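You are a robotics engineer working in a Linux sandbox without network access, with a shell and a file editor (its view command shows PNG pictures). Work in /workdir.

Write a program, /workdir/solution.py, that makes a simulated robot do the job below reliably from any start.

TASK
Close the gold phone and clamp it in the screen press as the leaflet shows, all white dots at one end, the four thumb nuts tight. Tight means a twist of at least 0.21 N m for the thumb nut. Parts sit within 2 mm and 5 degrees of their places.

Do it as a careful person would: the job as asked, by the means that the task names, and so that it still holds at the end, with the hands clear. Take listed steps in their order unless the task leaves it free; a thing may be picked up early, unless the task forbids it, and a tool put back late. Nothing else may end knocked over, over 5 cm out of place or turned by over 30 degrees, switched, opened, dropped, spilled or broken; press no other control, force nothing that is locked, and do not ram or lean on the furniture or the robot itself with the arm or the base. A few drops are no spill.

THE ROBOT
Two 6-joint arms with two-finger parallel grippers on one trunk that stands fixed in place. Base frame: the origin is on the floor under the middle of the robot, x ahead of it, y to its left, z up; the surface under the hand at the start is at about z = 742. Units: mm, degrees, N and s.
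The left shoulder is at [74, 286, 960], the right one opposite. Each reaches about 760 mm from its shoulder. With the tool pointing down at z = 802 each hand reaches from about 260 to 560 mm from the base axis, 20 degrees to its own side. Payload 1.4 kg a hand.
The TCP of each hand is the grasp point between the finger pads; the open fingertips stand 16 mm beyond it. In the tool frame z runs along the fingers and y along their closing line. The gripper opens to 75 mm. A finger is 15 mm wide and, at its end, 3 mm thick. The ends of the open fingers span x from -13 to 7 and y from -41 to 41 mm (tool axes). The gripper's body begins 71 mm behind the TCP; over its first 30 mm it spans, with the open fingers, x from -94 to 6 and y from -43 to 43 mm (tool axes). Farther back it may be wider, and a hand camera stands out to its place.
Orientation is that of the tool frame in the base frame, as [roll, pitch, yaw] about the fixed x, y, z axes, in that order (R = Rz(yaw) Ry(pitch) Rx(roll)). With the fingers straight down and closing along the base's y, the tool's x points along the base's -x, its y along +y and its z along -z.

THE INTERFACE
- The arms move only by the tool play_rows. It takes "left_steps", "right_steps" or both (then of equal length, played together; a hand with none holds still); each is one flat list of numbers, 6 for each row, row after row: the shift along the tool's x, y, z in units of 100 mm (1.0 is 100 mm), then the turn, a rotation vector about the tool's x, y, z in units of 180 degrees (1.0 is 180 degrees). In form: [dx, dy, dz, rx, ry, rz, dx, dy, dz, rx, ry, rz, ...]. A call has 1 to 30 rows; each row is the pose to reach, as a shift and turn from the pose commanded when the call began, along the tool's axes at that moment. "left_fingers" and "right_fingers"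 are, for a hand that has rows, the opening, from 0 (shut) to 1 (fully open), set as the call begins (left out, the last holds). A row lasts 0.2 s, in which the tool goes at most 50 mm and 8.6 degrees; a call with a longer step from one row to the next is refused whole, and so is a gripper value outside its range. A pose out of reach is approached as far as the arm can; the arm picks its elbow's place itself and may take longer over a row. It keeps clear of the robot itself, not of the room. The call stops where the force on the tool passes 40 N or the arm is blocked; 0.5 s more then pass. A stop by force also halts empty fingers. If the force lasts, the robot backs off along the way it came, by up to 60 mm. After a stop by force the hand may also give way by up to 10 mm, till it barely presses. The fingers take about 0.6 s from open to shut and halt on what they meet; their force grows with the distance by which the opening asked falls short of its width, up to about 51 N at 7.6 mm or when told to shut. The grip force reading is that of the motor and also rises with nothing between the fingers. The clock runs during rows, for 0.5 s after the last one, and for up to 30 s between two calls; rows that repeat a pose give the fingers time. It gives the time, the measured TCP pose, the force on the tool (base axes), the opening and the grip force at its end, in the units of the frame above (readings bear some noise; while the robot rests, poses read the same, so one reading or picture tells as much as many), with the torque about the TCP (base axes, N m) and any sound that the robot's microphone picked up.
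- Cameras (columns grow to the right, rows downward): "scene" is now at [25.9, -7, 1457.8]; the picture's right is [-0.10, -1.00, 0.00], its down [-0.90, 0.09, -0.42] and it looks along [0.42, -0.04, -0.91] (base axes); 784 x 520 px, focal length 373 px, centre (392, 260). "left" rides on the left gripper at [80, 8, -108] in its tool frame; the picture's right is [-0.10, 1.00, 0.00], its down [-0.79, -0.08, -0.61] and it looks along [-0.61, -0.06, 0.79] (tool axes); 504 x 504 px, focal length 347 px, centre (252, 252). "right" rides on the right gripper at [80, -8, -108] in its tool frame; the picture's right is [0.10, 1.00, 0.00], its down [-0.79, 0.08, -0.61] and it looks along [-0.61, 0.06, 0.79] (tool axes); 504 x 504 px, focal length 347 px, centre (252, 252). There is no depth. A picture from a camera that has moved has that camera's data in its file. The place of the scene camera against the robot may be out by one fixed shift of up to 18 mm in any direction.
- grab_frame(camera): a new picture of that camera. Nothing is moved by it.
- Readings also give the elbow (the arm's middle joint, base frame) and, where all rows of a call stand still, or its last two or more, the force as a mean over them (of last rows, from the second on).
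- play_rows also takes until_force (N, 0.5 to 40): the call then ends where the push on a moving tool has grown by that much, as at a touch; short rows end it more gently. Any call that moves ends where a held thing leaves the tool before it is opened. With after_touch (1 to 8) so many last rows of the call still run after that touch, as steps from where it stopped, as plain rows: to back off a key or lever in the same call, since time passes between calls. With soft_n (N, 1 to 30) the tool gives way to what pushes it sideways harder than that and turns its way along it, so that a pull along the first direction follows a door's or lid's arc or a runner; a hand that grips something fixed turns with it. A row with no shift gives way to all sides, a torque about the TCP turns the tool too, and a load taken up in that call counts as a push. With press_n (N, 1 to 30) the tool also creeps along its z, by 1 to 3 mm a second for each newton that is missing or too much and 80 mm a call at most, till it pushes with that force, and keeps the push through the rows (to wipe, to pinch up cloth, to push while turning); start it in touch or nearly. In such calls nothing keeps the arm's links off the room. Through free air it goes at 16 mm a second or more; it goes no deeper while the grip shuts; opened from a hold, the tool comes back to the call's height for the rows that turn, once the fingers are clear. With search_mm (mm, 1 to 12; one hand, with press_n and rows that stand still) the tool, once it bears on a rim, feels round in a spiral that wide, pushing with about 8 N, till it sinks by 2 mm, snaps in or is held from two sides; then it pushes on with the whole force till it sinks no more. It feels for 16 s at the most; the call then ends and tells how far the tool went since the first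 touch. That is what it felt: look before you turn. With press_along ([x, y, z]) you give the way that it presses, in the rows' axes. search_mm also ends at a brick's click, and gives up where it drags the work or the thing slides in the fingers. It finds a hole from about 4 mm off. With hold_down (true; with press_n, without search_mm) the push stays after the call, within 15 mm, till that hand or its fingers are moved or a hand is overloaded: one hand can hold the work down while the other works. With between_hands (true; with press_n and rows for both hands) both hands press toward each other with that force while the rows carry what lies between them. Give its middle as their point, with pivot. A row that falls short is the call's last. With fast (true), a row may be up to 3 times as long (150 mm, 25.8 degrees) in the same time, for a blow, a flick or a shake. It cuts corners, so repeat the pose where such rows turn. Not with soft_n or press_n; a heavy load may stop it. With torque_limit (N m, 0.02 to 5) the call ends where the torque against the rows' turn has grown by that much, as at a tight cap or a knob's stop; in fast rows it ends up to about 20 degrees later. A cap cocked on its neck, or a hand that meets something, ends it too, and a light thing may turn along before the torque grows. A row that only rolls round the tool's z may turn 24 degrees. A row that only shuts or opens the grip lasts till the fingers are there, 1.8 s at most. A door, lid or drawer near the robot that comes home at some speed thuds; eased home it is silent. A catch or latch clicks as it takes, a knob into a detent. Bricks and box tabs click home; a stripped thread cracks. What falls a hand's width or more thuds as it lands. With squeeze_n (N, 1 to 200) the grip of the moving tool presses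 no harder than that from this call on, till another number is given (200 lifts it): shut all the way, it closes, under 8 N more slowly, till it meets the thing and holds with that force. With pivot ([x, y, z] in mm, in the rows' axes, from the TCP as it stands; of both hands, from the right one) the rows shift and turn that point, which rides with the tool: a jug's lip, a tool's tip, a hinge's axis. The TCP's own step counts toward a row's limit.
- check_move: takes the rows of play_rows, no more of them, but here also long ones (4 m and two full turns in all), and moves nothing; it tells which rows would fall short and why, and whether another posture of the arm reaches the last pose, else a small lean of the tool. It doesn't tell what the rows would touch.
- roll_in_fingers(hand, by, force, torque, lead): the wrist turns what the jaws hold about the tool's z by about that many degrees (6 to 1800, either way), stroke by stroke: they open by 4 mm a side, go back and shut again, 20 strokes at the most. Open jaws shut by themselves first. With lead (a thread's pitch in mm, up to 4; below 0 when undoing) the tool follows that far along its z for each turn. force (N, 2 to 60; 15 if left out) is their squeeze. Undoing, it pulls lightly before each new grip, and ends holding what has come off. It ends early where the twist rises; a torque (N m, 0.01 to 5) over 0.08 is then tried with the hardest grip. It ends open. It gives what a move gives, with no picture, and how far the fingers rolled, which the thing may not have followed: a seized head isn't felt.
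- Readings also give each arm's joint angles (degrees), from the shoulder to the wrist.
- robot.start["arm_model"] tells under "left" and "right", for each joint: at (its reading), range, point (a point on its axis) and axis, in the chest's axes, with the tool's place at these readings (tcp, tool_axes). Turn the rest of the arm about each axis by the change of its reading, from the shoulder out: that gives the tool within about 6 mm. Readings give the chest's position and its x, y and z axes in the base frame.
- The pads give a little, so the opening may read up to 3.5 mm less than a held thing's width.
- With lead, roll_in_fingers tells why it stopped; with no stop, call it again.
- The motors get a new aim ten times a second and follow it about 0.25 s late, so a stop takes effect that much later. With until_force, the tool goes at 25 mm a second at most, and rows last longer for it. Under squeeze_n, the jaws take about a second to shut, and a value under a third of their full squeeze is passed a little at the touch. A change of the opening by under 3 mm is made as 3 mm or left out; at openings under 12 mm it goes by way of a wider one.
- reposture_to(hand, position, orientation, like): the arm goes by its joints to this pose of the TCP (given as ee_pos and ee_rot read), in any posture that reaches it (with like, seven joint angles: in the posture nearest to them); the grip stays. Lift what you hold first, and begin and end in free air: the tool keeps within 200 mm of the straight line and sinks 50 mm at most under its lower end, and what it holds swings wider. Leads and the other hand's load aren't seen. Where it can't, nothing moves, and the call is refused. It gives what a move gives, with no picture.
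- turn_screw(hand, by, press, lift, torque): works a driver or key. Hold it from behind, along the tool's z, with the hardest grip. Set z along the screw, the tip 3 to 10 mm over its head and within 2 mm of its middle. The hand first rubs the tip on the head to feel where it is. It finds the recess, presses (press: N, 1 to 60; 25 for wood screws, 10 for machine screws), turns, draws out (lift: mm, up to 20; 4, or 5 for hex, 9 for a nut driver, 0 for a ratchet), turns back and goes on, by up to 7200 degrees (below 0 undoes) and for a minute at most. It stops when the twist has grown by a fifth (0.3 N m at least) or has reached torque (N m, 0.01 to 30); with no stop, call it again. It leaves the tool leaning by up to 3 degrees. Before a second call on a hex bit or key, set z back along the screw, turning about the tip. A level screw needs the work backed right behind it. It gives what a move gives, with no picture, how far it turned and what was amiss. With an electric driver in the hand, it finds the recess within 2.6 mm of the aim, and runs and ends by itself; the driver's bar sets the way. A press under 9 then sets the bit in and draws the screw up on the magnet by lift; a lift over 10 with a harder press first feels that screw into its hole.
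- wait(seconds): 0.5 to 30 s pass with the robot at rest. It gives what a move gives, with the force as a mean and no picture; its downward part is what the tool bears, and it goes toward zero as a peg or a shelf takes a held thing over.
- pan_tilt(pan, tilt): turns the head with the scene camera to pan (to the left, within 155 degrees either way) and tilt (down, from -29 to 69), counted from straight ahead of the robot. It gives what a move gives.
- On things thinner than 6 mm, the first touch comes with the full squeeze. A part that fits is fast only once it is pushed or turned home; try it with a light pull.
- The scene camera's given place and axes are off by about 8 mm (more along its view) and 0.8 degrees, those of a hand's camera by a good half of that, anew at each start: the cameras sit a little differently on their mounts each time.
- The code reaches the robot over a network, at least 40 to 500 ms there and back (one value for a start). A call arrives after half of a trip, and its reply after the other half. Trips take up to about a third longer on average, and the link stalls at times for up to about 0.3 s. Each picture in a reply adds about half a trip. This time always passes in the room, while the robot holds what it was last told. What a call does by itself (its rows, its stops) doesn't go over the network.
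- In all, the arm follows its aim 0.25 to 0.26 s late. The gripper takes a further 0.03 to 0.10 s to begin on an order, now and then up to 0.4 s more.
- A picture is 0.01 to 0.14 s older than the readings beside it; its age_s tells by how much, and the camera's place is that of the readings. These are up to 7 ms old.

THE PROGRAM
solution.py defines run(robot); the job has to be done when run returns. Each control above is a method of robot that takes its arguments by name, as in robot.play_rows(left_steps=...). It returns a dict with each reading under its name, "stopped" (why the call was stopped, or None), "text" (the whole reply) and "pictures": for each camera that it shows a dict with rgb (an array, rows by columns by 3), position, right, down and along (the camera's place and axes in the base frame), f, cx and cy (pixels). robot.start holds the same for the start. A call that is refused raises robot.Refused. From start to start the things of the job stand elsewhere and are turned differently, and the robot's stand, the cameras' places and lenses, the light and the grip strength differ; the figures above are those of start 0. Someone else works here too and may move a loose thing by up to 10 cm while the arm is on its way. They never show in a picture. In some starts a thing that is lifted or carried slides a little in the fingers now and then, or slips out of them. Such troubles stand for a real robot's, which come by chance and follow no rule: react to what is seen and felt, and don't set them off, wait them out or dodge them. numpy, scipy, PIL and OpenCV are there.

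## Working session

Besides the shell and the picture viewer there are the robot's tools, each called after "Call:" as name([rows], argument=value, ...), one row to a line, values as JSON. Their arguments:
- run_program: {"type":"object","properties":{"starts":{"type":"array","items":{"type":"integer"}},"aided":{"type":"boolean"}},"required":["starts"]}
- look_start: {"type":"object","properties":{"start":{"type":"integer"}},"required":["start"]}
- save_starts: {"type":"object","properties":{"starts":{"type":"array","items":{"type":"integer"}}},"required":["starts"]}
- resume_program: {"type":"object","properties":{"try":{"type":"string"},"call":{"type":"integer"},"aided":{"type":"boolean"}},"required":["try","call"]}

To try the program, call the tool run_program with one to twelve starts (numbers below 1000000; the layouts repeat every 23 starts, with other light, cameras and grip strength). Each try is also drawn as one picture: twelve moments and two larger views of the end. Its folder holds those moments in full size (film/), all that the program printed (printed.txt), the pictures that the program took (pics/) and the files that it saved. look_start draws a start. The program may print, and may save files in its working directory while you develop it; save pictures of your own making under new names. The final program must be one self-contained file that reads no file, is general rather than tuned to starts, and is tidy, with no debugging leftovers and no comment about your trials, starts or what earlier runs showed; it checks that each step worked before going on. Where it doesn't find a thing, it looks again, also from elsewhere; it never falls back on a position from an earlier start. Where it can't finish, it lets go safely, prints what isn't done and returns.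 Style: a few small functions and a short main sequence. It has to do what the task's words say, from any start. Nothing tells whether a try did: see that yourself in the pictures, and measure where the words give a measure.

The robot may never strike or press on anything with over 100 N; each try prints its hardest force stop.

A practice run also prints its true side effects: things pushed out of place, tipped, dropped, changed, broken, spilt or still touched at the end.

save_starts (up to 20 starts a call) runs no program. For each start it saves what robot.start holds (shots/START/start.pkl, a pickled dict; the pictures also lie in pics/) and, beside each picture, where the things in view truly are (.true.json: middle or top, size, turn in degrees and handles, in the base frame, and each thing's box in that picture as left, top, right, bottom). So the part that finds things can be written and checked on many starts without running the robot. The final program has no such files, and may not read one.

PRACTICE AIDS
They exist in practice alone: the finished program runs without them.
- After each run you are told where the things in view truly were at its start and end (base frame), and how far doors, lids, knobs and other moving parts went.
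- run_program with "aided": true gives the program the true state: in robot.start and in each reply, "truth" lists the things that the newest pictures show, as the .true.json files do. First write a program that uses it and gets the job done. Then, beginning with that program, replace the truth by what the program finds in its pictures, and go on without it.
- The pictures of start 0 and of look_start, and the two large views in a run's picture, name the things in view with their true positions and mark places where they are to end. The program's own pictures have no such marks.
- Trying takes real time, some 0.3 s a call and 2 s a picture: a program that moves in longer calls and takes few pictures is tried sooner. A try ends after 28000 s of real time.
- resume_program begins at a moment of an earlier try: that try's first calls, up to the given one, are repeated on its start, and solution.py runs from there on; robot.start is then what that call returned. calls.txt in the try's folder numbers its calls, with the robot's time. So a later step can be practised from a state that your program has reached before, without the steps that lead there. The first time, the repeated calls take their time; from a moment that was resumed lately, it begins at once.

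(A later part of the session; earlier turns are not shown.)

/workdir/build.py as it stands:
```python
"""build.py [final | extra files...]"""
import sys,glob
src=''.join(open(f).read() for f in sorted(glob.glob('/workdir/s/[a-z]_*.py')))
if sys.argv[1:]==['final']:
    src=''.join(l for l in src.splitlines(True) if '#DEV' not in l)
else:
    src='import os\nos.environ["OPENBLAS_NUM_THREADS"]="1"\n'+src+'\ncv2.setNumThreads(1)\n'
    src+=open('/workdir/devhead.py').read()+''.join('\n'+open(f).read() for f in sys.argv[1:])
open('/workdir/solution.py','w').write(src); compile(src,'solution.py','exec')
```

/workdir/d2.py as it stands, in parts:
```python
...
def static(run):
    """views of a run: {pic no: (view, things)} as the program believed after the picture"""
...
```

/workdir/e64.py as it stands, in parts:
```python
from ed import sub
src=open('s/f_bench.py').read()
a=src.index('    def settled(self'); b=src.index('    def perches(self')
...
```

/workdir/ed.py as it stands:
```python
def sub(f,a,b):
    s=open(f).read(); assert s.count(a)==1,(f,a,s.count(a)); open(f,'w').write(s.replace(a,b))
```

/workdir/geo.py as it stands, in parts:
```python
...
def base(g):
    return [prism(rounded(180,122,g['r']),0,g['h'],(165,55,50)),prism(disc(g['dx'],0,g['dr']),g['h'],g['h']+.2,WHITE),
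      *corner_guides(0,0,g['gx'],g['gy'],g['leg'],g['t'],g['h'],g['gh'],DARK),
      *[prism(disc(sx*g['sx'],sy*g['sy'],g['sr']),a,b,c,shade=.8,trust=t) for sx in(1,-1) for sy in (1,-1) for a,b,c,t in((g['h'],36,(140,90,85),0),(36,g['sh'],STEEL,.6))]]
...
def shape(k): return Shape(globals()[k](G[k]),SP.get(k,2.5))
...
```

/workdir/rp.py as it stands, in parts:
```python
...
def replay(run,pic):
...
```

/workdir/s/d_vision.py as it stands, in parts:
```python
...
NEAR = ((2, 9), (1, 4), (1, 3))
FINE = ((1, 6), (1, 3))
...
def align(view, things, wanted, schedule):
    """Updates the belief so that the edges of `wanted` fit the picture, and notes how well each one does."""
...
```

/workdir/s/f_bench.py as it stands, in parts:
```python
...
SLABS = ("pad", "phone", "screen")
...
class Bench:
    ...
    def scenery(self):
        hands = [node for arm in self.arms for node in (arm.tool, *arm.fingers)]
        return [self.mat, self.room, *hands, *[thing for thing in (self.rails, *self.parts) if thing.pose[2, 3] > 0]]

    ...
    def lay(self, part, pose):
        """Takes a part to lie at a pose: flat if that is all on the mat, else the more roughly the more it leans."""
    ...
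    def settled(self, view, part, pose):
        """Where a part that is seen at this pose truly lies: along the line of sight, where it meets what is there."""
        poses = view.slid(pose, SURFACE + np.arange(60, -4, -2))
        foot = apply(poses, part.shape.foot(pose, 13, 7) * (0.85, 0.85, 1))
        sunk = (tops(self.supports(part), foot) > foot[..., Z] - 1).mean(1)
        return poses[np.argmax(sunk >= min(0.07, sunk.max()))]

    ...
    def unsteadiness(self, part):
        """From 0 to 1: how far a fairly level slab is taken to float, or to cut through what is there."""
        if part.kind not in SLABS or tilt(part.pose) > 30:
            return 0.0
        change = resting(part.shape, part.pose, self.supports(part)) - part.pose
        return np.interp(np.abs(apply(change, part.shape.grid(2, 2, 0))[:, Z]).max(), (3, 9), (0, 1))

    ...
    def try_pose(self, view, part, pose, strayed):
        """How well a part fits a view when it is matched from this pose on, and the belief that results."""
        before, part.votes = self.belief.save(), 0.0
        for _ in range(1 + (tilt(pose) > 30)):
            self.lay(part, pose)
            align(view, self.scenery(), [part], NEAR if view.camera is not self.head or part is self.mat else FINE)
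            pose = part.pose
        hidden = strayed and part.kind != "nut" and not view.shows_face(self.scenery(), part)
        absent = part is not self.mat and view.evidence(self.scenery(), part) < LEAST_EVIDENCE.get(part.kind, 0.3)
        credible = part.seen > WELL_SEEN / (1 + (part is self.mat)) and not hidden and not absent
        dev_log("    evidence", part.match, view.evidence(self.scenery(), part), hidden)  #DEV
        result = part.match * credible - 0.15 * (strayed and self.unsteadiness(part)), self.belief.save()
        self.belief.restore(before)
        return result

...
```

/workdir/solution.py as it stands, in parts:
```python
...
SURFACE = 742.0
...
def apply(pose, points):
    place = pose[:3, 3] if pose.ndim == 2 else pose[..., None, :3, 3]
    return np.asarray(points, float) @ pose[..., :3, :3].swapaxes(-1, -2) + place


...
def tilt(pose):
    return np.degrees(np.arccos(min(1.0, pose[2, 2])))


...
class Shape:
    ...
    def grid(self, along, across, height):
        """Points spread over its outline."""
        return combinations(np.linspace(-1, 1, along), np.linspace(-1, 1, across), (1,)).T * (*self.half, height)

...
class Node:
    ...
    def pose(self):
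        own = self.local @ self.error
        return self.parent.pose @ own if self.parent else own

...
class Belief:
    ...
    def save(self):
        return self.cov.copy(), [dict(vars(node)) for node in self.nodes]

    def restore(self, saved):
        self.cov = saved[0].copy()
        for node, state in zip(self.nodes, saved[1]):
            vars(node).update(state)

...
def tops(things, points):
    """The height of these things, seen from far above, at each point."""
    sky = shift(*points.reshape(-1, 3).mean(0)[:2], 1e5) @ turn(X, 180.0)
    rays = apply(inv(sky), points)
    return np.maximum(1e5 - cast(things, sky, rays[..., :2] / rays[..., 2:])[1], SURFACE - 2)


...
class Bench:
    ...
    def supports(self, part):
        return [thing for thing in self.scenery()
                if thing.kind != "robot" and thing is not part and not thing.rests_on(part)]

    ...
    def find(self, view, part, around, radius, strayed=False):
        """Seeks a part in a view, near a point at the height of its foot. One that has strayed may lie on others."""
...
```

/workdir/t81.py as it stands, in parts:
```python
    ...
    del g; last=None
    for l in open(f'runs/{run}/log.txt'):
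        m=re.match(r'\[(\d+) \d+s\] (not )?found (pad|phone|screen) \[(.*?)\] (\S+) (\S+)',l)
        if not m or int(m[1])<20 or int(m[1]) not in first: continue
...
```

```bash
cd /workdir && cat s/b_shapes.py s/d_vision.py
```

```text
# ---------------------------------------------------------------- shapes

class Solid:
    """A convex body of one colour. Upright faces are darker by `shade`; `trust` weighs its edges."""

    def __init__(self, corners, colour, shade=0.65, trust=1.0):
        self.corners, self.colour, self.shade, self.trust = np.array(corners, float), colour, shade, trust
        hull = ConvexHull(self.corners)
        self.planes, face = np.unique(hull.equations.round(6) + 0.0, axis=0, return_inverse=True)
        face, normals = face.ravel(), self.planes[:, :3]
        self.edges = [(*self.corners[np.delete(hull.simplices[i], k)], normals[face[i]], normals[face[j]])
                      for i, near in enumerate(hull.neighbors) for k, j in enumerate(near) if face[i] < face[j]]

    def colours(self, up):
        return np.outer(self.shade + (1 - self.shade) * np.abs(self.planes[:, :3] @ up), self.colour)

    def samples(self, spacing):
        """Rows of point, edge direction, the two face normals and weight."""
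        printed = np.ptp(self.corners[:, 2]) < 0.25
        for a, b, one, other in self.edges:
            length = norm(b - a)
            if self.trust and length > 0.3 and not (printed and max(one[2], other[2]) < 0.9):
                count, weight = max(1, round(length / spacing)), self.trust * min(1, length / spacing)
                for k in range(count):
                    yield [*(a + (b - a) * (k + 0.5) / count), *((b - a) / length), *one, *other, weight]


class Shape:
    """Solids that move as one: the main body, the mark that tells its ends apart, and the rest."""

    def __init__(self, spacing, *solids):
        self.solids = solids
        self.samples = np.array([row for solid in solids for row in solid.samples(spacing)]).reshape(-1, 13)
        self.half, self.face = solids[0].corners.max(0)[:2], solids[0].corners[:, 2].max()
        self.top = max(solid.corners[:, 2].max() for solid in solids)

    def grid(self, along, across, height):
        """Points spread over its outline."""
        return combinations(np.linspace(-1, 1, along), np.linspace(-1, 1, across), (1,)).T * (*self.half, height)

    def foot(self, pose, along, across):
        """Points spread over the side that is down at a pose."""
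        return self.grid(along, across, self.top * (tilt(pose) > 110))

    def upturned(self):
        return shift(z=self.top) @ turn(X, 180.0)

    def propped(self, axis, angle):
        """Its attitude when it stands aslant on an edge along this axis."""
        return shift(z=self.half[1 - axis] * abs(np.sin(np.radians(angle)))) @ turn(axis, angle)


def prism(outline, low, high, colour, **look):
    return Solid([(x, y, z) for x, y in outline for z in (low, high)], colour, **look)


def box(x0, x1, y0, y1):
    return np.array([(x0, y0), (x1, y0), (x1, y1), (x0, y1)], float)


def disc(x, y, radius, step=30):
    angle = np.radians(np.arange(0, 360, step))
    return np.stack([x + radius * np.cos(angle), y + radius * np.sin(angle)], 1)


def rounded(length, width, radius):
    angle = np.radians([90 * corner + 30 * k for corner in range(4) for k in range(4)])
    middles = np.repeat(CORNERS, 4, 0) * (np.array([length, width]) / 2 - radius)
    return middles + radius * np.stack([np.cos(angle), np.sin(angle)], 1)


def rim(outer, inner, low, high, colour, **look):
    return [prism([outer[k - 1], outer[k], inner[k], inner[k - 1]], low, high, colour, **look)
            for k in range(len(outer))]


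def corner_guides(middle, half, leg, thick, low, high):
    x, y = half
    legs = box(x, x + thick, y - leg, y + thick), box(x - leg, x, y, y + thick)
    return [prism(one * corner + middle, low, high, BLACK, shade=0.9) for corner in CORNERS for one in legs]


def finger(side):
    tip = [(x, y, 16) for x in (7, -5) for y in (0, 2)]
    knee = [(6.5, 0, -11), (6.5, 7.3, -11), (-25, 0.8, -11), (-25, 7, -11)]
    root = [(6.5, 3, -61), (6.5, 24, -61), (6.5, 24, -52), (-70, 3, -45), (-70, 24, -45), (-70, 3, -61)]
    return Shape(1.5, Solid(np.array(tip + knee) * (1, side, 1), CHARCOAL, shade=1),
                 Solid(np.array(knee + root) * (1, side, 1), CHARCOAL, shade=1, trust=0.3))


BLACK, CHARCOAL, WHITE, STEEL, BRASS = (30, 30, 30), (45, 45, 45), (220, 218, 210), (170, 170, 170), (170, 130, 55)
CORNERS = np.array([(1, 1), (-1, 1), (-1, -1), (1, -1)])
STUDS, STUD_TOP, GUIDE_TOP, RAIL_HEIGHT = CORNERS * (72.0, 45.0), 55.0, 24.0, 7.0
BOARD_POCKET, BATTERY_POCKET = (-39.0, -3.0), (20.0, 0.0)
SHAPES = {
    "mat": Shape(10, prism(box(-175, 175, -277.5, 277.5), -2, 0, (105, 105, 105), shade=0.8, trust=0.3),
                 prism(box(-205, 440, -308, 295), -30, -2, WHITE, trust=0)),
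    "base": Shape(3, prism(rounded(179.7, 121.5, 7.4), 3, 16, (165, 55, 50)),
                  prism(disc(-79, 0, 7.4), 16, 16.2, WHITE),
                  *corner_guides((0, 0), (62.9, 29.8), 16, 3.4, 16, GUIDE_TOP),
                  *[prism(disc(*stud, 4), 16, 36, (140, 90, 85), shade=0.8, trust=0) for stud in STUDS],
                  *[prism(disc(*stud, 4), 36, STUD_TOP, STEEL, shade=0.8, trust=0.6) for stud in STUDS]),
    "plate": Shape(3, prism(box(-84, 84, -56, 56), 0, 5, (190, 190, 195), shade=0.55),
                   prism(disc(0, 0, 14), 12, 27, CHARCOAL),
                   *[prism(disc(*stud, 5), 5, 5.1, CHARCOAL) for stud in STUDS]),
    "pad": Shape(2.5, prism(rounded(123.8, 57.8, 6.5), 1.1, 5, (235, 95, 45), shade=0.75)),
    "screen": Shape(2.5, prism(rounded(123.8, 57.7, 6.4), 1.2, 3, (42, 42, 42), shade=0.9, trust=0.6),
                    prism(disc(-56, 18, 3.3), 3, 3.1, WHITE, trust=3),
                    prism(box(-57, -55.1, -5.6, 5.6), 3, 3.1, (150, 150, 150), trust=2)),
    "phone": Shape(2.5, prism(rounded(123.5, 57.5, 7), 1, 1.1, (150, 125, 85), trust=0),
                   prism(disc(-52.1, 22.1, 3.15), 1.3, 1.5, WHITE),
                   *rim(rounded(124, 58, 7), rounded(120.4, 54.4, 5.2), 1.2, 6.4, (200, 170, 115),
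                        shade=0.42, trust=0.6),
                   prism(rounded(116, 49.7, 3), 1.1, 1.3, (85, 85, 87), trust=0.3),
                   *corner_guides(BOARD_POCKET, (15.5, 18.5), 7, 1.6, 1.3, 2.2),
                   *corner_guides(BATTERY_POCKET, (34.6, 17.5), 10, 1.6, 1.3, 2.2)),
    "battery": Shape(2, prism(box(-33.6, 33.6, -16.8, 16.8), 1.1, 2.7, STEEL, trust=0),
                     prism(box(21.6, 30.3, -14.9, 14.9), 4, 4.1, (60, 120, 205)),
                     prism(box(-27.9, 33.7, -16.9, 16.9), 0.7, 4, (175, 175, 178), shade=0.55),
                     prism(box(-34, -27.9, -17, 17), 1, 2.8, (205, 135, 55), shade=0.85)),
    "nut": Shape(1.5, prism(disc(0, 0, 13.8, 15), 5, 15, BRASS, shade=0.6),
                 prism(disc(0, 0, 4.2), -0.1, 15.1, (30, 22, 10), trust=0.7),
                 prism(disc(0, 0, 7.5), 0, 5, BRASS, shade=0.7, trust=0.7)),
    "board": Shape(1.5, prism(box(-14.85, 14.85, -17.9, 17.9), 0.3, 2.3, (35, 85, 50), shade=0.75),
                   prism(box(8.45, 13.7, -7.2, 7.2), 2.3, 2.5, (200, 110, 45)),
                   prism(box(-13, 5.1, -16.15, 16.15), 2.3, 4, (150, 148, 142), shade=0.5)),
    "rails": Shape(3, *[prism(box(x - 3, x + 3, -25, 25), 0, RAIL_HEIGHT, CHARCOAL, trust=0) for x in (40, -40)]),
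}
SYMMETRY = {"pad": 180, "plate": 180, "nut": 8}
FINGERS = {side: finger(side) for side in (1, -1)}
PALM = Shape(1, prism(box(-94, 9, -90, 90), -100, -55, CHARCOAL, trust=0))
DECK = Shape(1, prism(box(-200, 178, -455, 455), 870, 895, CHARCOAL, trust=0))


# ---------------------------------------------------------------- matching shapes to a picture

CHANNELS = np.float32([[0.3, 0.5, 0.2], [1.0, -1.0, 0.0], [0.5, 0.5, -1.0]])
WIDE = ((4, 16), (2, 6), (1, 4), (1, 3))
NEAR = ((2, 9), (1, 4), (1, 3))
FINE = ((1, 6), (1, 3))
SHINY = ("plate", "screen", "nut")
GOOD_MATCH, SURE_MATCH, WELL_SEEN = 0.45, 0.65, 15


def cast(things, camera, slopes):
    """Colour, depth and index of the thing that each ray from a camera meets first."""
    rays = np.c_[slopes.reshape(-1, 2), np.ones(slopes.size // 2)]
    u, v = rays[:, 0].copy(), rays[:, 1].copy()
    colour, depth, owner = np.full(rays.shape, 150.0), np.full(len(rays), np.inf), np.full(len(rays), -1)
    for index, thing in enumerate(things):
        pose = thing.pose
        eye, back, up = inv(pose) @ camera, inv(camera) @ pose, (0, 0, 1) if thing.kind == "robot" else pose[Z, :3]
        for solid in thing.shape.solids:
            corners = apply(back, solid.corners)
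            at = corners[:, :2] / np.maximum(corners[:, 2:], 1e-3)
            low, high = (at.min(0), at.max(0)) if corners[:, 2].min() > 1 else ((-9, -9), (9, 9))
            near = np.flatnonzero((u >= low[0]) & (u <= high[0]) & (v >= low[1]) & (v <= high[1]))
            if not len(near) or corners[:, 2].max() < 1:
                continue
            slope = rays[near] @ (solid.planes[:, :3] @ eye[:3, :3]).T + 1e-12
            reach = -(solid.planes @ eye[:, 3]) / slope
            entry = np.where(slope < 0, reach, -np.inf)
            first = entry.max(1)
            hit = (first < np.where(slope > 0, reach, np.inf).min(1)) & (first > 0) & (first < depth[near])
            near = near[hit]
            colour[near], depth[near], owner[near] = solid.colours(up)[entry[hit].argmax(1)], first[hit], index
    shape = slopes.shape[:-1]
    return (colour @ CHANNELS.T).reshape(*shape, 3), depth.reshape(shape), owner.reshape(shape)


def tops(things, points):
    """The height of these things, seen from far above, at each point."""
    sky = shift(*points.reshape(-1, 3).mean(0)[:2], 1e5) @ turn(X, 180.0)
    rays = apply(inv(sky), points)
    return np.maximum(1e5 - cast(things, sky, rays[..., :2] / rays[..., 2:])[1], SURFACE - 2)


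def resting(shape, pose, supports):
    """The pose in which a shape comes to lie on what is under it."""
    foot = shape.grid(27, 9, 0) * (*(1 - 2.5 / shape.half), 0)
    heights = tops(supports, apply(levelled(pose, SURFACE), foot))
    along, across, height = linprog((0, 0, 1), -(foot + (0, 0, 1)), -heights, bounds=(None, None)).x
    return levelled(pose, height) @ turn(Y, -np.degrees(np.arctan(along))) @ turn(X, np.degrees(np.arctan(across)))


class View:
    """A picture, in brightness and two colour differences, where its red is clipped, and the node of its camera."""

    def __init__(self, picture, camera):
        rgb = picture["rgb"].astype(np.float32)
        self.camera, self.focal = camera, picture["f"]
        self.centre, self.size = np.array([picture["cx"], picture["cy"]]) - 0.5, np.array(rgb.shape[1::-1])
        self.rgb = rgb  #DEV
        some = rgb[::6, ::6].reshape(-1, 3) + 1
        tint = some / some.mean(1, keepdims=True)
        grey = np.median(tint[np.ptp(tint, axis=1) <= max(0.35, np.ptp(tint, axis=1).min())], 0)
        image = rgb / grey @ CHANNELS.T
        red, _, blue = cv2.split(cv2.blur(rgb, (5, 5)))
        self.glare = (red > 240) & (blue < 190)
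        self.levels = {step: cv2.GaussianBlur(image, (0, 0), blur) for step, blur in ((1, 0.6), (2, 1.6), (4, 3.4))}

    def project(self, points):
        local = apply(inv(self.camera.pose), points)
        return local[..., :2] / np.maximum(local[..., 2:], 1e-3) * self.focal + self.centre, local[..., 2]

    def inside(self, pixels, border=0):
        return ((pixels > border) & (pixels < self.size - 1 - border)).all(-1)

    def sample(self, pixels, step=1):
        u, v = np.moveaxis(np.clip(pixels, -1e4, 1e4).astype(np.float32), -1, 0)
        return cv2.remap(self.levels[step], u, v, cv2.INTER_LINEAR, borderMode=cv2.BORDER_REPLICATE)

    def cast(self, things, pixels):
        return cast(things, self.camera.pose, (pixels - self.centre) / self.focal)

    def slid(self, pose, height):
        """A pose moved along the line of sight to a height."""
        sight = pose[:3, 3] - self.camera.pose[:3, 3]
        return shift(*np.multiply.outer(sight / sight[Z], height - pose[Z, 3])) @ pose

    def facing(self, part):
        """1 where a part is seen from straight above, 0 where it is seen edge on."""
        eye = apply(inv(part.pose), self.camera.pose[:3, 3])
        return eye[Z] / norm(eye)

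    def shows_face(self, things, part):
        """Whether most of a part's upper face is in sight, and not edge on."""
        pixels = self.project(apply(part.pose, part.shape.grid(7, 5, part.shape.face) * (0.8, 0.8, 1)))[0]
        own = [index for index, thing in enumerate(things) if thing is part or thing.rests_on(part)]
        in_sight = self.inside(pixels) & np.isin(self.cast(things, pixels)[2], own)
        return abs(self.facing(part)) > 0.35 and in_sight.mean() > 0.5

    def odds(self, pixels, one, other):
        """How many times better one set of colours fits these pixels than another."""
        seen, one, other = (colours / (norm(colours) + 1e-9) for colours in (self.sample(pixels[None])[0], one, other))
        return (norm(seen - other) / (norm(seen - one) + 1e-9)) ** 2

    def evidence(self, things, part):
        """The odds that a part is there, by the colours in and round its outline."""
        pixels = self.project(apply(part.pose, part.shape.grid(14, 10, part.shape.face) * (1.3, 1.3, 1)))[0]
        present, _, owner = self.cast(things, pixels)
        absent = self.cast([thing for thing in things if thing is not part and not thing.rests_on(part)], pixels)[0]
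        known = self.inside(pixels) & np.isin(owner, np.flatnonzero([thing.kind != "robot" for thing in things]))
        return self.odds(pixels[known], present[known], absent[known]) if known.any() else 0.0

    def vote(self, things, part):
        """Above 0 if a part's mark shows at the end where it should, below 0 if not; the more the larger it is seen."""
        mark = part.shape.solids[1].corners
        size, span = np.ptp(mark, axis=0), np.linspace(-1, 1, 8)
        patch = mark.mean(0) + combinations(span, span, (0,)).T * (size / 2 + 0.3 * size[X])
        points = np.vstack([patch, patch * (-1, -1, 1)])
        pixels = self.project(apply(part.pose, points))[0]
        twin = SimpleNamespace(pose=part.pose @ turn(Z, 180.0), shape=part.shape, kind=part.kind)
        believed, _, owner = self.cast(things, pixels)
        turned, _, twin_owner = self.cast([twin if thing is part else thing for thing in things], pixels)
        known = self.inside(pixels) & (owner == things.index(part)) & (owner == twin_owner)
        if (norm(believed - turned, axis=1)[known] > 20).sum() < 10:
            return 0.0
        sights = apply(inv(part.pose), self.camera.pose[:3, 3]) - points[known]
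        clarity = np.interp(np.mean(self.focal * size[X] * sights[:, Z] / (sights ** 2).sum(1)), (2, 6), (0, 1))
        return clarity * np.log(np.clip(self.odds(pixels[known], believed[known], turned[known]), 0.22, 4.5))


class Edges:
    """The edge points that a view should show, and how well the picture matches at offsets across each."""

    def __init__(self, view, things, wanted, step, reach):
        self.step, self.offsets = step, np.arange(-2 * reach, 2 * reach + 1) * step / 2
        self.gather(view, wanted)
        self.keep(view.inside(self.pixels, 3 * step) & (self.depth > 20))
        self.keep(view.cast(things, self.pixels)[1] > self.depth - 0.3)
        self.expect(view, things, wanted)
        if len(self.owner):
            self.compare(view, reach)

    def keep(self, mask):
        for name in ("owner", "shiny", "weight", "pixels", "depth", "normal", "jacobian"):
            setattr(self, name, getattr(self, name)[mask])

    def gather(self, view, wanted):
        columns = [self.outline(view, thing) for thing in wanted]
        self.owner = np.repeat(np.arange(len(wanted)), [len(column[0]) for column in columns])
        self.shiny = np.array([thing.kind in SHINY for thing in wanted])[self.owner]
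        *plain, blocks = zip(*columns)
        self.pixels, self.depth, self.normal, self.weight = map(np.concatenate, plain)
        self.jacobian = block_diag(*blocks)

    def outline(self, view, thing):
        """Pixel, depth, normal, weight and shift per twist for a thing's silhouette and sharp edges."""
        pose, rows = inv(view.camera.pose) @ thing.pose, thing.shape.samples
        sight = inv(pose)[:3, 3] - rows[:, :3]
        one, other = (sight * rows[:, 6:9]).sum(1) > 0, (sight * rows[:, 9:12]).sum(1) > 0
        rows = rows[(one != other) | (one & ((rows[:, 6:9] * rows[:, 9:12]).sum(1) < 0.5))][::self.step]
        local, direction = apply(pose, rows[:, :3]), rows[:, 3:6] @ pose[:3, :3].T
        depth = np.maximum(local[:, 2:], 1)
        flat = local[:, :2] / depth
        along = direction[:, :2] - flat * direction[:, 2:]
        length = norm(along, axis=1) + 1e-9
        normal = along[:, ::-1] * (1, -1) / length[:, None]
        pull = np.c_[normal, -(flat * normal).sum(1)] * view.focal / depth @ pose[:3, :3]
        weight = rows[:, 12] * np.minimum(1, length * np.minimum(1, view.focal / depth[:, 0]))
        jacobian = np.c_[pull, np.radians(np.cross(rows[:, :3], pull))]
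        return flat * view.focal + view.centre, depth[:, 0], normal, weight, jacobian

    def expect(self, view, things, wanted):
        across = np.arange(-9.5, 10) * self.step / 2
        colour, _, owner = view.cast(things, self.pixels[:, None] + across[:, None] * self.normal[:, None])
        slope = np.diff(colour, axis=1)
        contrast = norm(slope[:, 9], axis=1)
        masks = [index for index, thing in enumerate(things) if thing.kind == "robot" and thing not in wanted]
        good = (contrast > 12) & ~np.isin(owner, masks).any(1)
        self.weight = self.weight * np.minimum(1, contrast / 70) ** 2
        self.keep(good)
        self.pattern = gaussian_filter1d(slope[good], 2.2, axis=1, mode="constant")[:, 3:-3]

    def compare(self, view, reach):
        """Correlates with the pattern; also with brightness reversed if shiny, by it alone in glare, by hue alone."""
        across = np.arange(-2 * reach - 6.5, 2 * reach + 7) * self.step / 2
        line = self.pixels[:, None] + across[:, None] * self.normal[:, None]
        along = (self.normal[:, ::-1] * (1, -1))[:, None] * self.step
        slope = np.diff(sum(view.sample(line + k * along, self.step) for k in (-1.3, 0, 1.3)) / 3, axis=1)
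        window = np.exp(-0.5 * (np.arange(-6, 7) / 4.0) ** 2)
        slide = np.lib.stride_tricks.sliding_window_view
        cross = np.einsum("nsck,nkc->nsc", slide(slope, 13, axis=1), self.pattern * window[:, None])
        own, seen = (window @ self.pattern ** 2)[:, None], slide(slope ** 2, 13, axis=1) @ window

        def correlation(weights):
            size = np.abs(weights)
            return cross @ weights / np.sqrt((own @ size + 4) * ((seen + 0.06 * own) @ size + 4))

        glare = view.glare[tuple(self.pixels.round().astype(int).T[::-1])]
        self.score = np.max([correlation((1, 1, 1)), 0.8 * correlation((-1, 1, 1)) * self.shiny[:, None],
                             0.9 * correlation((1, 0, 0)) * glare[:, None],
                             0.9 * correlation((0, 1, 1)) * (own @ (0, 1, 1) > 250)], 0)

    def rough(self, prior):
        """The offsets, within a few sigma of the prior, that lay the most edges on good matches."""
        rng = np.random.default_rng(0)
        pick = rng.permutation(len(self.owner))[:350]
        modes, sizes, _ = np.linalg.svd(self.jacobian @ np.linalg.cholesky(prior), full_matrices=False)
        modes = (modes * sizes)[:, :10]
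        count = modes.shape[1]
        mean, spread = np.zeros(count), np.eye(count)
        for width in (9, 7, 5, 5, 3, 1):
            table = np.pad(maximum_filter1d(np.clip(self.score[pick], 0, 1) ** 3, width, axis=1), ((0, 0), (1, 1)))
            tries = np.vstack([mean, rng.multivariate_normal(mean, spread, 1200)])
            cell = np.clip((tries @ modes[pick].T - self.offsets[0]) * 2 / self.step + 1.5, 0, table.shape[1] - 1)
            gain = table[np.arange(len(pick)), cell.astype(int)] @ self.weight[pick] / self.weight[pick].sum()
            best = tries[np.argsort(0.003 * (tries ** 2).sum(1) - gain)[:50]]
            mean, spread = best[:4].mean(0), np.cov(best.T) + 1e-5 * np.eye(count)
        return modes @ best[0]

    def nearest(self, expected, width):
        """Offset and quality of the best match near the expected offset of each edge."""
        score, rows = self.score, np.arange(len(self.score))
        peak = (score[:, 1:-1] >= score[:, :-2]) & (score[:, 1:-1] > score[:, 2:])
        distance = (self.offsets[1:-1] - expected[:, None]) / width
        k = (np.clip(score[:, 1:-1], 0, 1) ** 2 * peak / (1 + distance ** 2)).argmax(1) + 1
        a, b, c = score[rows, k - 1], score[rows, k], score[rows, k + 1]
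        fraction = np.clip(0.5 * (a - c) / np.minimum(a - 2 * b + c, -1e-9), -0.5, 0.5)
        return self.offsets[k] + fraction * self.step / 2, np.clip((b - 0.4) / 0.35, 0, 1) * peak[rows, k - 1]

    def fit(self, prior, moved, expected, weight):
        """Robust least squares. Gives the gain, the pull on the prior and how well each edge matches."""
        for width in np.array([2.0, 1.4, 1.0, 0.7, 0.7]) * self.step:
            offset, quality = self.nearest(expected, 1.5 * width)
            trust = weight * quality / (1 + ((offset - expected) / width) ** 2) ** 2 / self.step ** 2
            information = self.jacobian.T @ (self.jacobian * trust[:, None])
            damping = inv(np.eye(len(prior)) + information @ prior)
            pull = damping @ (self.jacobian.T @ (trust * offset) + information @ moved)
            expected = self.jacobian @ (prior @ pull - moved)
        return damping @ information, pull, quality * (np.abs(offset - expected) < 1.3 * self.step)


def align(view, things, wanted, schedule):
    """Updates the belief so that the edges of `wanted` fit the picture, and notes how well each one does."""
    belief = view.camera.belief
    total, counted, learnt = np.zeros(len(belief.cov)), np.ones(len(wanted)), 0.0
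    jitter = np.diag(np.tile(np.square([0.15, 0.15, 0.3, 0.3, 0.3, 0.15]), len(wanted)))
    for thing in wanted:
        thing.seen = thing.match = 0.0
    for step, reach in schedule:
        edges = Edges(view, things, wanted, step, reach)
        if len(edges.owner) < 10:
            continue
        relative = np.vstack([thing.jacobian(thing.pose) - view.camera.jacobian(thing.pose) for thing in wanted])
        lever = belief.cov @ relative.T
        prior = relative @ lever + jitter
        expected = edges.rough(prior) if (step, reach) == schedule[0] else np.zeros(len(edges.owner))
        gain, pull, good = edges.fit(prior, relative @ total, expected, edges.weight * counted[edges.owner])
        belief.nudge(lever @ pull - total)
        total, learnt = lever @ pull, lever @ gain @ lever.T
        for index, thing in enumerate(wanted):
            weight = edges.weight * (edges.owner == index)
            thing.seen, thing.match = weight.sum(), weight @ good / (weight.sum() + 1e-9)
            counted[index] = step > 1 or (thing.match > 0.3 and thing.seen > 5)
    belief.cov = belief.cov - learnt
    belief.cov = (belief.cov + belief.cov.T) / 2


# ---------------------------------------------------------------- finding shapes in a picture

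def features(image):
    """Colour slopes and hue, scaled so that faint and strong ones count almost alike."""
    image = cv2.GaussianBlur(np.float32(image), (0, 0), 0.9)
    slopes = np.dstack([cv2.Sobel(image, -1, 1, 0), cv2.Sobel(image, -1, 0, 1)])
    hue = image[..., 1:] / (image[..., :1] + 20)
    return (slopes / np.sqrt((slopes ** 2).sum(2, keepdims=True) + 40 ** 2),
            hue / np.sqrt((hue ** 2).sum(2, keepdims=True) + 0.25 ** 2))


def ground_pixels(view, middle, cells, cell):
    span = np.arange(-cells, cells + 1) * cell
    return view.project(middle + np.dstack([*np.meshgrid(span, span), np.zeros((len(span), len(span)))]))[0]


def likely_poses(view, thing, attitude, ground, others, radius, count=24):
    """Likeness and pose where the picture, seen from above, looks most like a thing, within `radius` of it."""
    start, shape, first = thing.pose[:3, 3], thing.shape, heading(thing.pose) - SYMMETRY.get(thing.kind, 0) / 2
    cell = max(1.0, norm(shape.half) / 45, radius / 220)
    middle, small, large = start + (0, 0, shape.face), int(norm(shape.half) / cell) + 5, int(radius / cell)
    pixels, patch = ground_pixels(view, middle, large + small, cell), ground_pixels(view, middle, small, cell)
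    free = view.inside(pixels, 2) & (view.cast(others, pixels)[2] < 0)
    free = cv2.erode(np.float32(free), np.ones((3, 3)))[..., None]
    slopes, hue = features(view.sample(pixels))
    size = [fft.next_fast_len(len(pixels), True)] * 2
    spectrum = fft.rfft2(np.dstack([slopes, hue, (hue ** 2).sum(2), np.ones_like(free)]) * free, size, (0, 1))
    peaks = []
    for angle in first + np.arange(0, SYMMETRY.get(thing.kind, 360), 4 if small > 30 else 8):
        thing.local = inv(thing.parent.pose) @ shift(*start) @ turn(Z, angle) @ attitude
        if 30 < tilt(attitude) < 150 and view.facing(thing) < 0.5:
            continue
        colour, _, owner = view.cast([thing, *ground], patch)
        slopes, hue = features(colour)
        body = np.float32(owner == 0)
        slopes *= cv2.dilate(body, np.ones((5, 5)))[..., None]
        body = 0.3 * body[..., None] / (body.sum() + 1)
        kernel = np.dstack([slopes / ((slopes ** 2).sum() + 1), 2 * hue * body, -body, -(hue ** 2 * body).sum(2)])
        product = (spectrum * fft.rfft2(kernel, size, (0, 1)).conj()).sum(2)
        score = np.float32(fft.irfft2(product, size)[:2 * large + 1, :2 * large + 1])
        y, x = np.nonzero(score == cv2.dilate(score, np.ones((9, 9))))
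        peaks += [(score[y[k], x[k]], x[k] - large, y[k] - large, angle) for k in np.argsort(-score[y, x])[:count]]
    found = []
    for likeness, x, y, angle in sorted(peaks, reverse=True):
        pose = shift(cell * x, cell * y) @ shift(*start) @ turn(Z, angle) @ attitude
        if len(found) < count and all(norm(to_twist(inv(other) @ pose)) > 15 for _, other in found):
            found.append((likeness, pose))
    return found
```

```bash
cd /workdir && python3 build.py && (time python3 t81.py 066_start10{0..3} > a.txt 2>&1 & python3 t81.py 066_start10{4..7} > b.txt 2>&1; wait); cp final_v5.py solution.py; cat a.txt b.txt; cat rp.py | head -60
```

```text
100 52 pad true tilt 48 | old  3 mm tilt 46 | new  10 mm tilt 49
100 114 pad true tilt 20 | old  2 mm tilt 19 | new  1 mm tilt 21
100 139 pad true tilt 0 | old  1 mm tilt 0 | new  1 mm tilt 0
100 190 phone true tilt 14 | old  5 mm tilt 15 | new  4 mm tilt 15
100 386 screen true tilt 0 | old  2 mm tilt 0 | new  2 mm tilt 0
100 407 screen true tilt 12 | old  4 mm tilt 11 | new  1 mm tilt 12
100 513 pad true tilt 44 | old not  19 mm tilt 0 | new not 19 mm tilt 0
101 51 pad true tilt 15 | old  2 mm tilt 16 | new  1 mm tilt 15
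101 128 phone true tilt 19 | old not  31 mm tilt 33 | new not 30 mm tilt 33
101 134 phone true tilt 19 | old  3 mm tilt 21 | new not 2 mm tilt 21
101 296 screen true tilt 6 | old  9 mm tilt 0 | new  1 mm tilt 5
101 547 screen true tilt 68 | old  3 mm tilt 68 | new  3 mm tilt 68
102 53 pad true tilt 23 | old  5 mm tilt 23 | new  2 mm tilt 21
102 139 phone true tilt 55 | old  6 mm tilt 56 | new  8 mm tilt 59
102 156 phone true tilt 17 | old  1 mm tilt 18 | new  0 mm tilt 18
102 379 screen true tilt 30 | old  4 mm tilt 30 | new  19 mm tilt 33
102 460 pad true tilt 35 | old  3 mm tilt 24 | new  3 mm tilt 24
103 51 pad true tilt 18 | old  2 mm tilt 17 | new  0 mm tilt 17
103 320 screen true tilt 13 | old  2 mm tilt 12 | new  0 mm tilt 11
103 420 pad true tilt 57 | old not  33 mm tilt 28 | new not 32 mm tilt 28
104 51 pad true tilt 35 | old  3 mm tilt 38 | new  7 mm tilt 40
104 154 phone true tilt 19 | old not  25 mm tilt 16 | new  1 mm tilt 21
104 157 phone true tilt 19 | old  13 mm tilt 33 | new  2 mm tilt 21
104 381 screen true tilt 16 | old  4 mm tilt 11 | new  0 mm tilt 14
105 140 phone true tilt 0 | old  6 mm tilt 1 | new  2 mm tilt 0
105 316 screen true tilt 13 | old  5 mm tilt 14 | new  2 mm tilt 13
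105 441 pad true tilt 20 | old  3 mm tilt 20 | new  1 mm tilt 20
106 136 phone true tilt 12 | old  3 mm tilt 13 | new  3 mm tilt 13
106 341 screen true tilt 8 | old  1 mm tilt 7 | new  1 mm tilt 7
106 392 screen true tilt 12 | old  2 mm tilt 9 | new  1 mm tilt 11
106 470 pad true tilt 32 | old  4 mm tilt 31 | new  8 mm tilt 32
107 52 pad true tilt 20 | old  2 mm tilt 18 | new  0 mm tilt 18
107 168 phone true tilt 23 | old  3 mm tilt 39 | new  2 mm tilt 28
107 476 screen true tilt 67 | old  5 mm tilt 62 | new  13 mm tilt 69
107 492 screen true tilt 61 | old  3 mm tilt 26 | new  9 mm tilt 34
107 650 screen true tilt 16 | old  4 mm tilt 11 | new  1 mm tilt 13
107 778 pad true tilt 18 | old  1 mm tilt 19 | new  0 mm tilt 20
"""replay helper: bench as logged at a picture"""
from d2 import *
class R0:
    start=pickle.load(open('/workdir/shots/0/start.pkl','rb'))
_G={}
def replay(run,pic):
    if run not in _G: _G.clear(); _G[run]=static(run),{c[3]:c[2].get('truth') for c in calls(run)}
    g,TR=_G[run]; v,p=g.raw[pic]; b=Bench(R0); N=b.belief.nodes
    for kind,pose,m,s,idx,par in sorted(v['things'],key=lambda t:t[0]!='phone' and t[0]!='base' and t[0]!='palm'):
        if par is None: continue
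        P=b.room if kind=='palm' else N[par]; N[idx].hang(P,inv(P.pose)@pose,EXACT); N[idx].match,N[idx].seen=m,s
    rgb=p['rgb'] if p['rgb'].ndim==3 else cv2.imdecode(p['rgb'],1)
    cam=b.head if rgb.shape[1]>600 else min(b.arms,key=lambda a:norm(a.tool.pose[:3,3]-v['camera'][:3,3])).camera
    cam.hang(cam.parent,inv(cam.parent.pose)@v['camera'],EXACT)
    return b,View({**p,'rgb':rgb},cam),TR[v['call']]
def from_mark(run,mk):
    b=Bench(R0); s=pickle.load(open(rundir(run)+'/mark_%d.pkl'%mk,'rb')); N=b.belief.nodes; b.belief.cov=s['cov'].copy()
    for n,(p,l,e) in zip(N,s['nodes']): n.parent,n.local,n.error=(None if p is None else N[p]),l,e
    for a,d in zip(b.arms,s['arms']): a.__dict__.update(d)
    return b
real	2m45.634s
user	3m0.165s
sys	0m0.583s
```

```bash
cd /workdir && cat > t82.py <<'EOF'
"""t82.py run:call:kind ...: candidates of a head search against the truth"""
from rp import *
import d2,re
d2.dev_log=d2.dev_view=lambda *a:0
for arg in sys.argv[1:]:
    run,call,kind=arg.split(':'); call=int(call)
    g=static(run); first={}
    for pic in g.keys: first.setdefault(g.raw[pic][0]['call'],pic)
    del g
    for l in open(f'runs/{run}/log.txt'):
        m=re.match(r'\[(\d+) \d+s\] (not )?found (pad|phone|screen) \[(.*?)\] (\S+) (\S+)',l)
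        if m and int(m[1])==call and m[3]==kind: break
    old=np.array(m[4].split(),float)
    b,v,tr=replay(run,first[call])
    P=min([p for p in b.parts if p.kind==m[3]],key=lambda p:norm(p.pose[:3,3]-old)+1e3*(p.parent is not b.room))
    B=[t for t in tr if 'base' in t['name']][0]; off=np.r_[b.base.pose[:2,3]-B['centre'][:2],0]
    T=min([t for t in tr if m[3] in t['name'] and 'base' not in t['name'] and (m[3]!='phone' or 'open' in t['name']) and norm(np.subtract(t['centre'],B['centre'])[:2])>4],key=lambda t:norm(t['centre']+off-old),default=None)
    rows=[]
    def df(bench,part,belief,match,likeness):
        s=bench.belief.save(); bench.belief.restore(belief)
        c=apply(part.pose,(0,0,part.shape.top/2)); e=c-T['centre']-off
        G=part.shape.grid(27,13,0); W=apply(part.pose,G); gap=W[:,2]-tops(bench.supports(part),W)
        low=apply(part.pose,part.shape.grid(2,2,0))[:,2].min()-SURFACE
        rows.append((match+likeness,'merit %.2f match %.2f raw %.2f err %5.1f dz %5.1f tilt %.0f unst %.2f lowest %.1f mingap %.1f'%(match+likeness,match,part.match,norm(e),e[2],tilt(part.pose),bench.unsteadiness(part),low,gap.min())))
        bench.belief.restore(s)
    d2.dev_find=df
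    ok=b.find(v,P,b.mat.pose[:3,3],370,True)
    print(arg,'true tilt',T['tilt'])
    for r in sorted(rows,reverse=True)[:7]: print('   ',r[1])
EOF
python3 build.py >/dev/null; cat d2.py | head -20; (python3 t82.py 066_start100:52:pad 066_start102:379:screen 066_start102:139:phone 066_start101:134:phone > a.txt 2>&1 & python3 t82.py 066_start104:51:pad 066_start106:470:pad 066_start107:476:screen 066_start107:492:screen > b.txt 2>&1; wait); cp final_v5.py solution.py; cat a.txt b.txt
```

```text
import json,pickle,glob,time,sys,os
from mont import mont
for _f in sorted(glob.glob('/workdir/s/[a-y]_*.py')): exec(compile(open(_f).read(),_f,'exec'))
np.set_printoptions(precision=2,suppress=True,linewidth=200)
def campose(p):
    U,_,V=np.linalg.svd(np.stack([p['right'],p['down'],p['along']],1)); return from_axes(U@V,p['position'])
def draw(view,things,wanted=None,scale=2,crop=None):
    im=cv2.resize(view.rgb[:,:,::-1].astype(np.uint8),None,fx=scale,fy=scale,interpolation=cv2.INTER_CUBIC)
    E=Edges(view,things,wanted or [t for t in things if len(t.shape.samples)],1,3)
    if len(E.owner):
      off,q=E.nearest(np.zeros(len(E.owner)),1)
      for p,o,qq in zip((E.pixels+.5)*scale,off,q):
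        cv2.circle(im,(int(p[0]),int(p[1])),0 if scale<3 else 1,(0,255,0) if abs(o)<1.3 and qq>.5 else (255,0,255),-1)
    if crop: im=im[int(crop[2]*scale):int(crop[3]*scale),int(crop[0]*scale):int(crop[1]*scale)].copy()
    return im
def truth_of(things):
    return [(t['name'].split()[-1],shift(*t['centre'][:2],t['foot_top_z'][0])@turn(Z,t['yaw'])) for t in things if 'tablet' not in t['name'] and t['name'].split()[-1] in SHAPES]
def loadall(f):
    out=[]
    with open(f,'rb') as h:
066_start100:52:pad true tilt 48
    merit 1.79 match 1.00 raw 1.00 err  10.0 dz   9.1 tilt 49 unst 0.00 lowest 5.5 mingap 5.5
    merit 1.62 match 0.82 raw 0.97 err  13.2 dz -11.2 tilt 18 unst 1.00 lowest -0.4 mingap -39.2
    merit 1.61 match 0.81 raw 0.96 err   4.7 dz  -4.1 tilt 5 unst 1.00 lowest 13.1 mingap -36.1
    merit 1.50 match 0.70 raw 0.85 err  22.6 dz -20.7 tilt 1 unst 1.00 lowest -0.9 mingap -54.8
    merit 0.57 match 0.00 raw 0.42 err 123.0 dz  22.6 tilt 36 unst 0.00 lowest 25.9 mingap -3.8
    merit 0.57 match 0.00 raw 0.42 err 123.0 dz  22.6 tilt 35 unst 0.00 lowest 25.9 mingap -3.8
    merit 0.42 match -0.15 raw 1.00 err 139.0 dz -20.5 tilt 0 unst 1.00 lowest -0.2 mingap -55.0
066_start102:379:screen true tilt 30
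    merit 1.36 match 0.93 raw 0.93 err  18.8 dz  16.3 tilt 33 unst 0.00 lowest 13.7 mingap 8.2
    merit 1.23 match 0.80 raw 0.95 err  15.4 dz -14.5 tilt 1 unst 1.00 lowest -0.9 mingap -55.0
    merit 1.22 match 0.79 raw 0.94 err   2.6 dz  -2.3 tilt 22 unst 1.00 lowest -0.3 mingap -33.1
    merit 1.17 match 0.74 raw 0.89 err   3.0 dz   1.8 tilt 2 unst 1.00 lowest 15.0 mingap -37.6
    merit 0.72 match 0.34 raw 0.49 err  85.6 dz -14.5 tilt 0 unst 1.00 lowest -0.0 mingap -54.8
    merit 0.69 match 0.31 raw 0.46 err  73.5 dz   1.4 tilt 1 unst 1.00 lowest 15.1 mingap -39.0
    merit 0.59 match 0.21 raw 0.21 err  65.3 dz  22.3 tilt 48 unst 0.00 lowest 7.3 mingap 0.5
066_start102:139:phone true tilt 55
    merit 1.00 match 0.82 raw 0.82 err   8.3 dz   7.1 tilt 59 unst 0.00 lowest 6.1 mingap 6.0
    merit 1.00 match 0.82 raw 0.82 err   4.0 dz   3.4 tilt 58 unst 0.00 lowest 3.1 mingap 3.1
    merit 0.60 match 0.52 raw 0.67 err   4.1 dz   3.9 tilt 26 unst 1.00 lowest -2.4 mingap -45.7
    merit 0.51 match 0.43 raw 0.58 err   6.5 dz   2.7 tilt 16 unst 1.00 lowest 17.5 mingap -37.3
    merit 0.51 match 0.33 raw 0.48 err   9.3 dz  -6.7 tilt 1 unst 1.00 lowest 15.3 mingap -39.2
    merit 0.50 match 0.42 raw 0.57 err  10.5 dz   6.8 tilt 17 unst 1.00 lowest 15.6 mingap -32.2
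    merit 0.49 match 0.42 raw 0.57 err   5.4 dz   3.5 tilt 27 unst 1.00 lowest -4.1 mingap -37.7
066_start101:134:phone true tilt 19
    merit 0.83 match 0.66 raw 0.81 err  19.0 dz  15.1 tilt 23 unst 1.00 lowest 14.2 mingap -17.0
    merit 0.81 match 0.65 raw 0.80 err  26.0 dz  20.7 tilt 24 unst 1.00 lowest 19.0 mingap -12.8
    merit 0.80 match 0.73 raw 0.73 err   1.0 dz  -0.9 tilt 22 unst 0.00 lowest -2.9 mingap -2.9
    merit 0.79 match 0.59 raw 0.59 err  23.1 dz   9.2 tilt 60 unst 0.00 lowest -6.8 mingap -22.5
    merit 0.78 match 0.72 raw 0.73 err   1.7 dz   1.1 tilt 22 unst 0.08 lowest 0.1 mingap 0.1
    merit 0.74 match 0.58 raw 0.73 err  19.0 dz  15.1 tilt 24 unst 1.00 lowest 14.5 mingap -16.9
    merit 0.74 match 0.54 raw 0.54 err  22.9 dz  11.3 tilt 59 unst 0.00 lowest -1.9 mingap -17.0
066_start104:51:pad true tilt 35
    merit 1.77 match 1.00 raw 1.00 err   7.3 dz   6.7 tilt 40 unst 0.00 lowest 19.3 mingap 3.5
    merit 1.48 match 0.70 raw 0.85 err  19.4 dz -15.3 tilt 2 unst 1.00 lowest 14.4 mingap -38.2
    merit 1.47 match 0.70 raw 0.85 err  10.6 dz  -8.2 tilt 8 unst 1.00 lowest 16.8 mingap -27.6
    merit 0.98 match 0.44 raw 0.59 err  53.6 dz  17.2 tilt 26 unst 1.00 lowest 23.7 mingap -16.5
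    merit 0.62 match -0.15 raw 0.83 err  40.2 dz -31.2 tilt 1 unst 1.00 lowest -0.9 mingap -54.9
    merit 0.39 match -0.15 raw 0.83 err  41.1 dz -31.5 tilt 1 unst 1.00 lowest -1.0 mingap -55.5
    merit 0.39 match -0.15 raw 0.66 err  38.7 dz -15.4 tilt 1 unst 1.00 lowest 14.4 mingap -40.0
066_start106:470:pad true tilt 32
    merit 1.41 match 0.96 raw 0.96 err   7.5 dz   5.2 tilt 32 unst 0.00 lowest 14.2 mingap 2.9
    merit 1.34 match 0.89 raw 0.89 err   3.4 dz   1.7 tilt 31 unst 0.00 lowest 11.9 mingap 1.2
    merit 0.50 match 0.00 raw 0.07 err  98.8 dz  -4.7 tilt 41 unst 0.00 lowest 3.6 mingap -0.5
    merit 0.39 match -0.13 raw 0.61 err 101.4 dz   1.0 tilt 21 unst 0.90 lowest 29.0 mingap -1.1
    merit 0.38 match -0.12 raw 0.64 err  93.5 dz   3.3 tilt 28 unst 0.79 lowest 20.6 mingap 1.9
    merit 0.38 match -0.15 raw 1.00 err 107.8 dz -42.3 tilt 0 unst 1.00 lowest -0.2 mingap -54.6
    merit 0.38 match -0.15 raw 0.69 err 100.1 dz -12.6 tilt 3 unst 1.00 lowest 26.2 mingap -27.9
066_start107:476:screen true tilt 67
    merit 1.40 match 0.98 raw 0.98 err  13.1 dz  11.1 tilt 69 unst 0.00 lowest 7.7 mingap 7.7
    merit 1.22 match 0.79 raw 0.79 err  13.3 dz   7.9 tilt 49 unst 0.00 lowest 6.5 mingap 0.6
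    merit 1.17 match 0.74 raw 0.74 err  10.6 dz   9.1 tilt 68 unst 0.00 lowest 4.7 mingap 4.7
    merit 1.16 match 0.73 raw 0.73 err   9.0 dz   7.6 tilt 69 unst 0.00 lowest 3.8 mingap 3.8
    merit 0.82 match 0.39 raw 0.54 err  10.1 dz  -9.5 tilt 0 unst 1.00 lowest 15.5 mingap -38.5
    merit 0.70 match 0.27 raw 0.42 err  15.4 dz  -9.5 tilt 0 unst 1.00 lowest 15.6 mingap -38.7
    merit 0.28 match -0.15 raw 0.45 err  33.9 dz -25.5 tilt 0 unst 1.00 lowest -0.4 mingap -54.7
066_start107:492:screen true tilt 61
    merit 1.37 match 0.93 raw 0.93 err   9.2 dz   7.5 tilt 34 unst 0.00 lowest -4.4 mingap -20.1
    merit 1.15 match 0.71 raw 0.86 err  13.7 dz  12.3 tilt 28 unst 1.00 lowest 5.3 mingap -10.3
    merit 0.99 match 0.59 raw 0.59 err  11.4 dz   5.7 tilt 38 unst 0.00 lowest 9.5 mingap -9.4
    merit 0.94 match 0.50 raw 0.65 err   9.6 dz  -8.4 tilt 1 unst 1.00 lowest 15.0 mingap -38.4
    merit 0.76 match 0.36 raw 0.51 err  15.1 dz  13.9 tilt 25 unst 1.00 lowest 10.0 mingap -5.6
    merit 0.62 match 0.21 raw 0.36 err  13.4 dz  -8.8 tilt 1 unst 1.00 lowest 14.8 mingap -39.4
    merit 0.47 match 0.00 raw 0.48 err 250.8 dz -19.1 tilt 0 unst 0.00 lowest 4.9 mingap -0.1
```

```bash
cd /workdir && cp -r s s_v14 && cat > e65.py <<'EOF'
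from ed import sub
sub('s/f_bench.py','''        before, part.votes = self.belief.save(), 0.0
        for _ in range(1 + (tilt(pose) > 30)):
            self.lay(part, pose)
            align(view, self.scenery(), [part], NEAR if view.camera is not self.head or part is self.mat else FINE)
            pose = part.pose
''','''        before, part.votes = self.belief.save(), 0.0
        schedule = NEAR if view.camera is not self.head or part is self.mat else FINE
        self.lay(part, pose)
        align(view, self.scenery(), [part], schedule)
        if tilt(part.pose) > 30:
            self.lay(part, self.settled(view, part, part.pose) if part.kind in SLABS else part.pose)
            align(view, self.scenery(), [part], schedule)
''')
EOF
python3 e65.py; (python3 t81.py 066_start10{0..3} > a.txt 2>&1 & python3 t81.py 066_start10{4..7} > b.txt 2>&1; wait); cat a.txt b.txt
```

```text
100 52 pad true tilt 48 | old  3 mm tilt 46 | new  3 mm tilt 46
100 114 pad true tilt 20 | old  2 mm tilt 19 | new  1 mm tilt 21
100 139 pad true tilt 0 | old  1 mm tilt 0 | new  1 mm tilt 0
100 190 phone true tilt 14 | old  5 mm tilt 15 | new  4 mm tilt 15
100 386 screen true tilt 0 | old  2 mm tilt 0 | new  2 mm tilt 0
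100 407 screen true tilt 12 | old  4 mm tilt 11 | new  1 mm tilt 12
100 513 pad true tilt 44 | old not  19 mm tilt 0 | new not 19 mm tilt 0
101 51 pad true tilt 15 | old  2 mm tilt 16 | new  1 mm tilt 15
101 128 phone true tilt 19 | old not  31 mm tilt 33 | new not 30 mm tilt 33
101 134 phone true tilt 19 | old  3 mm tilt 21 | new not 2 mm tilt 21
101 296 screen true tilt 6 | old  9 mm tilt 0 | new  1 mm tilt 5
101 547 screen true tilt 68 | old  3 mm tilt 68 | new  5 mm tilt 67
102 53 pad true tilt 23 | old  5 mm tilt 23 | new  2 mm tilt 21
102 139 phone true tilt 55 | old  6 mm tilt 56 | new  5 mm tilt 58
102 156 phone true tilt 17 | old  1 mm tilt 18 | new  0 mm tilt 18
102 379 screen true tilt 30 | old  4 mm tilt 30 | new  1 mm tilt 30
102 460 pad true tilt 35 | old  3 mm tilt 24 | new  3 mm tilt 24
103 51 pad true tilt 18 | old  2 mm tilt 17 | new  0 mm tilt 17
103 320 screen true tilt 13 | old  2 mm tilt 12 | new  0 mm tilt 11
103 420 pad true tilt 57 | old not  33 mm tilt 28 | new not 32 mm tilt 28
104 51 pad true tilt 35 | old  3 mm tilt 38 | new  2 mm tilt 38
104 154 phone true tilt 19 | old not  25 mm tilt 16 | new  1 mm tilt 21
104 157 phone true tilt 19 | old  13 mm tilt 33 | new  2 mm tilt 21
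104 381 screen true tilt 16 | old  4 mm tilt 11 | new  0 mm tilt 14
105 140 phone true tilt 0 | old  6 mm tilt 1 | new  2 mm tilt 0
105 316 screen true tilt 13 | old  5 mm tilt 14 | new  2 mm tilt 13
105 441 pad true tilt 20 | old  3 mm tilt 20 | new  1 mm tilt 20
106 136 phone true tilt 12 | old  3 mm tilt 13 | new  3 mm tilt 13
106 341 screen true tilt 8 | old  1 mm tilt 7 | new  1 mm tilt 7
106 392 screen true tilt 12 | old  2 mm tilt 9 | new  1 mm tilt 11
106 470 pad true tilt 32 | old  4 mm tilt 31 | new  18 mm tilt 30
107 52 pad true tilt 20 | old  2 mm tilt 18 | new  0 mm tilt 18
107 168 phone true tilt 23 | old  3 mm tilt 39 | new  3 mm tilt 31
107 476 screen true tilt 67 | old  5 mm tilt 62 | new  3 mm tilt 68
107 492 screen true tilt 61 | old  3 mm tilt 26 | new  7 mm tilt 38
107 650 screen true tilt 16 | old  4 mm tilt 11 | new  1 mm tilt 13
107 778 pad true tilt 18 | old  1 mm tilt 19 | new  0 mm tilt 20
```

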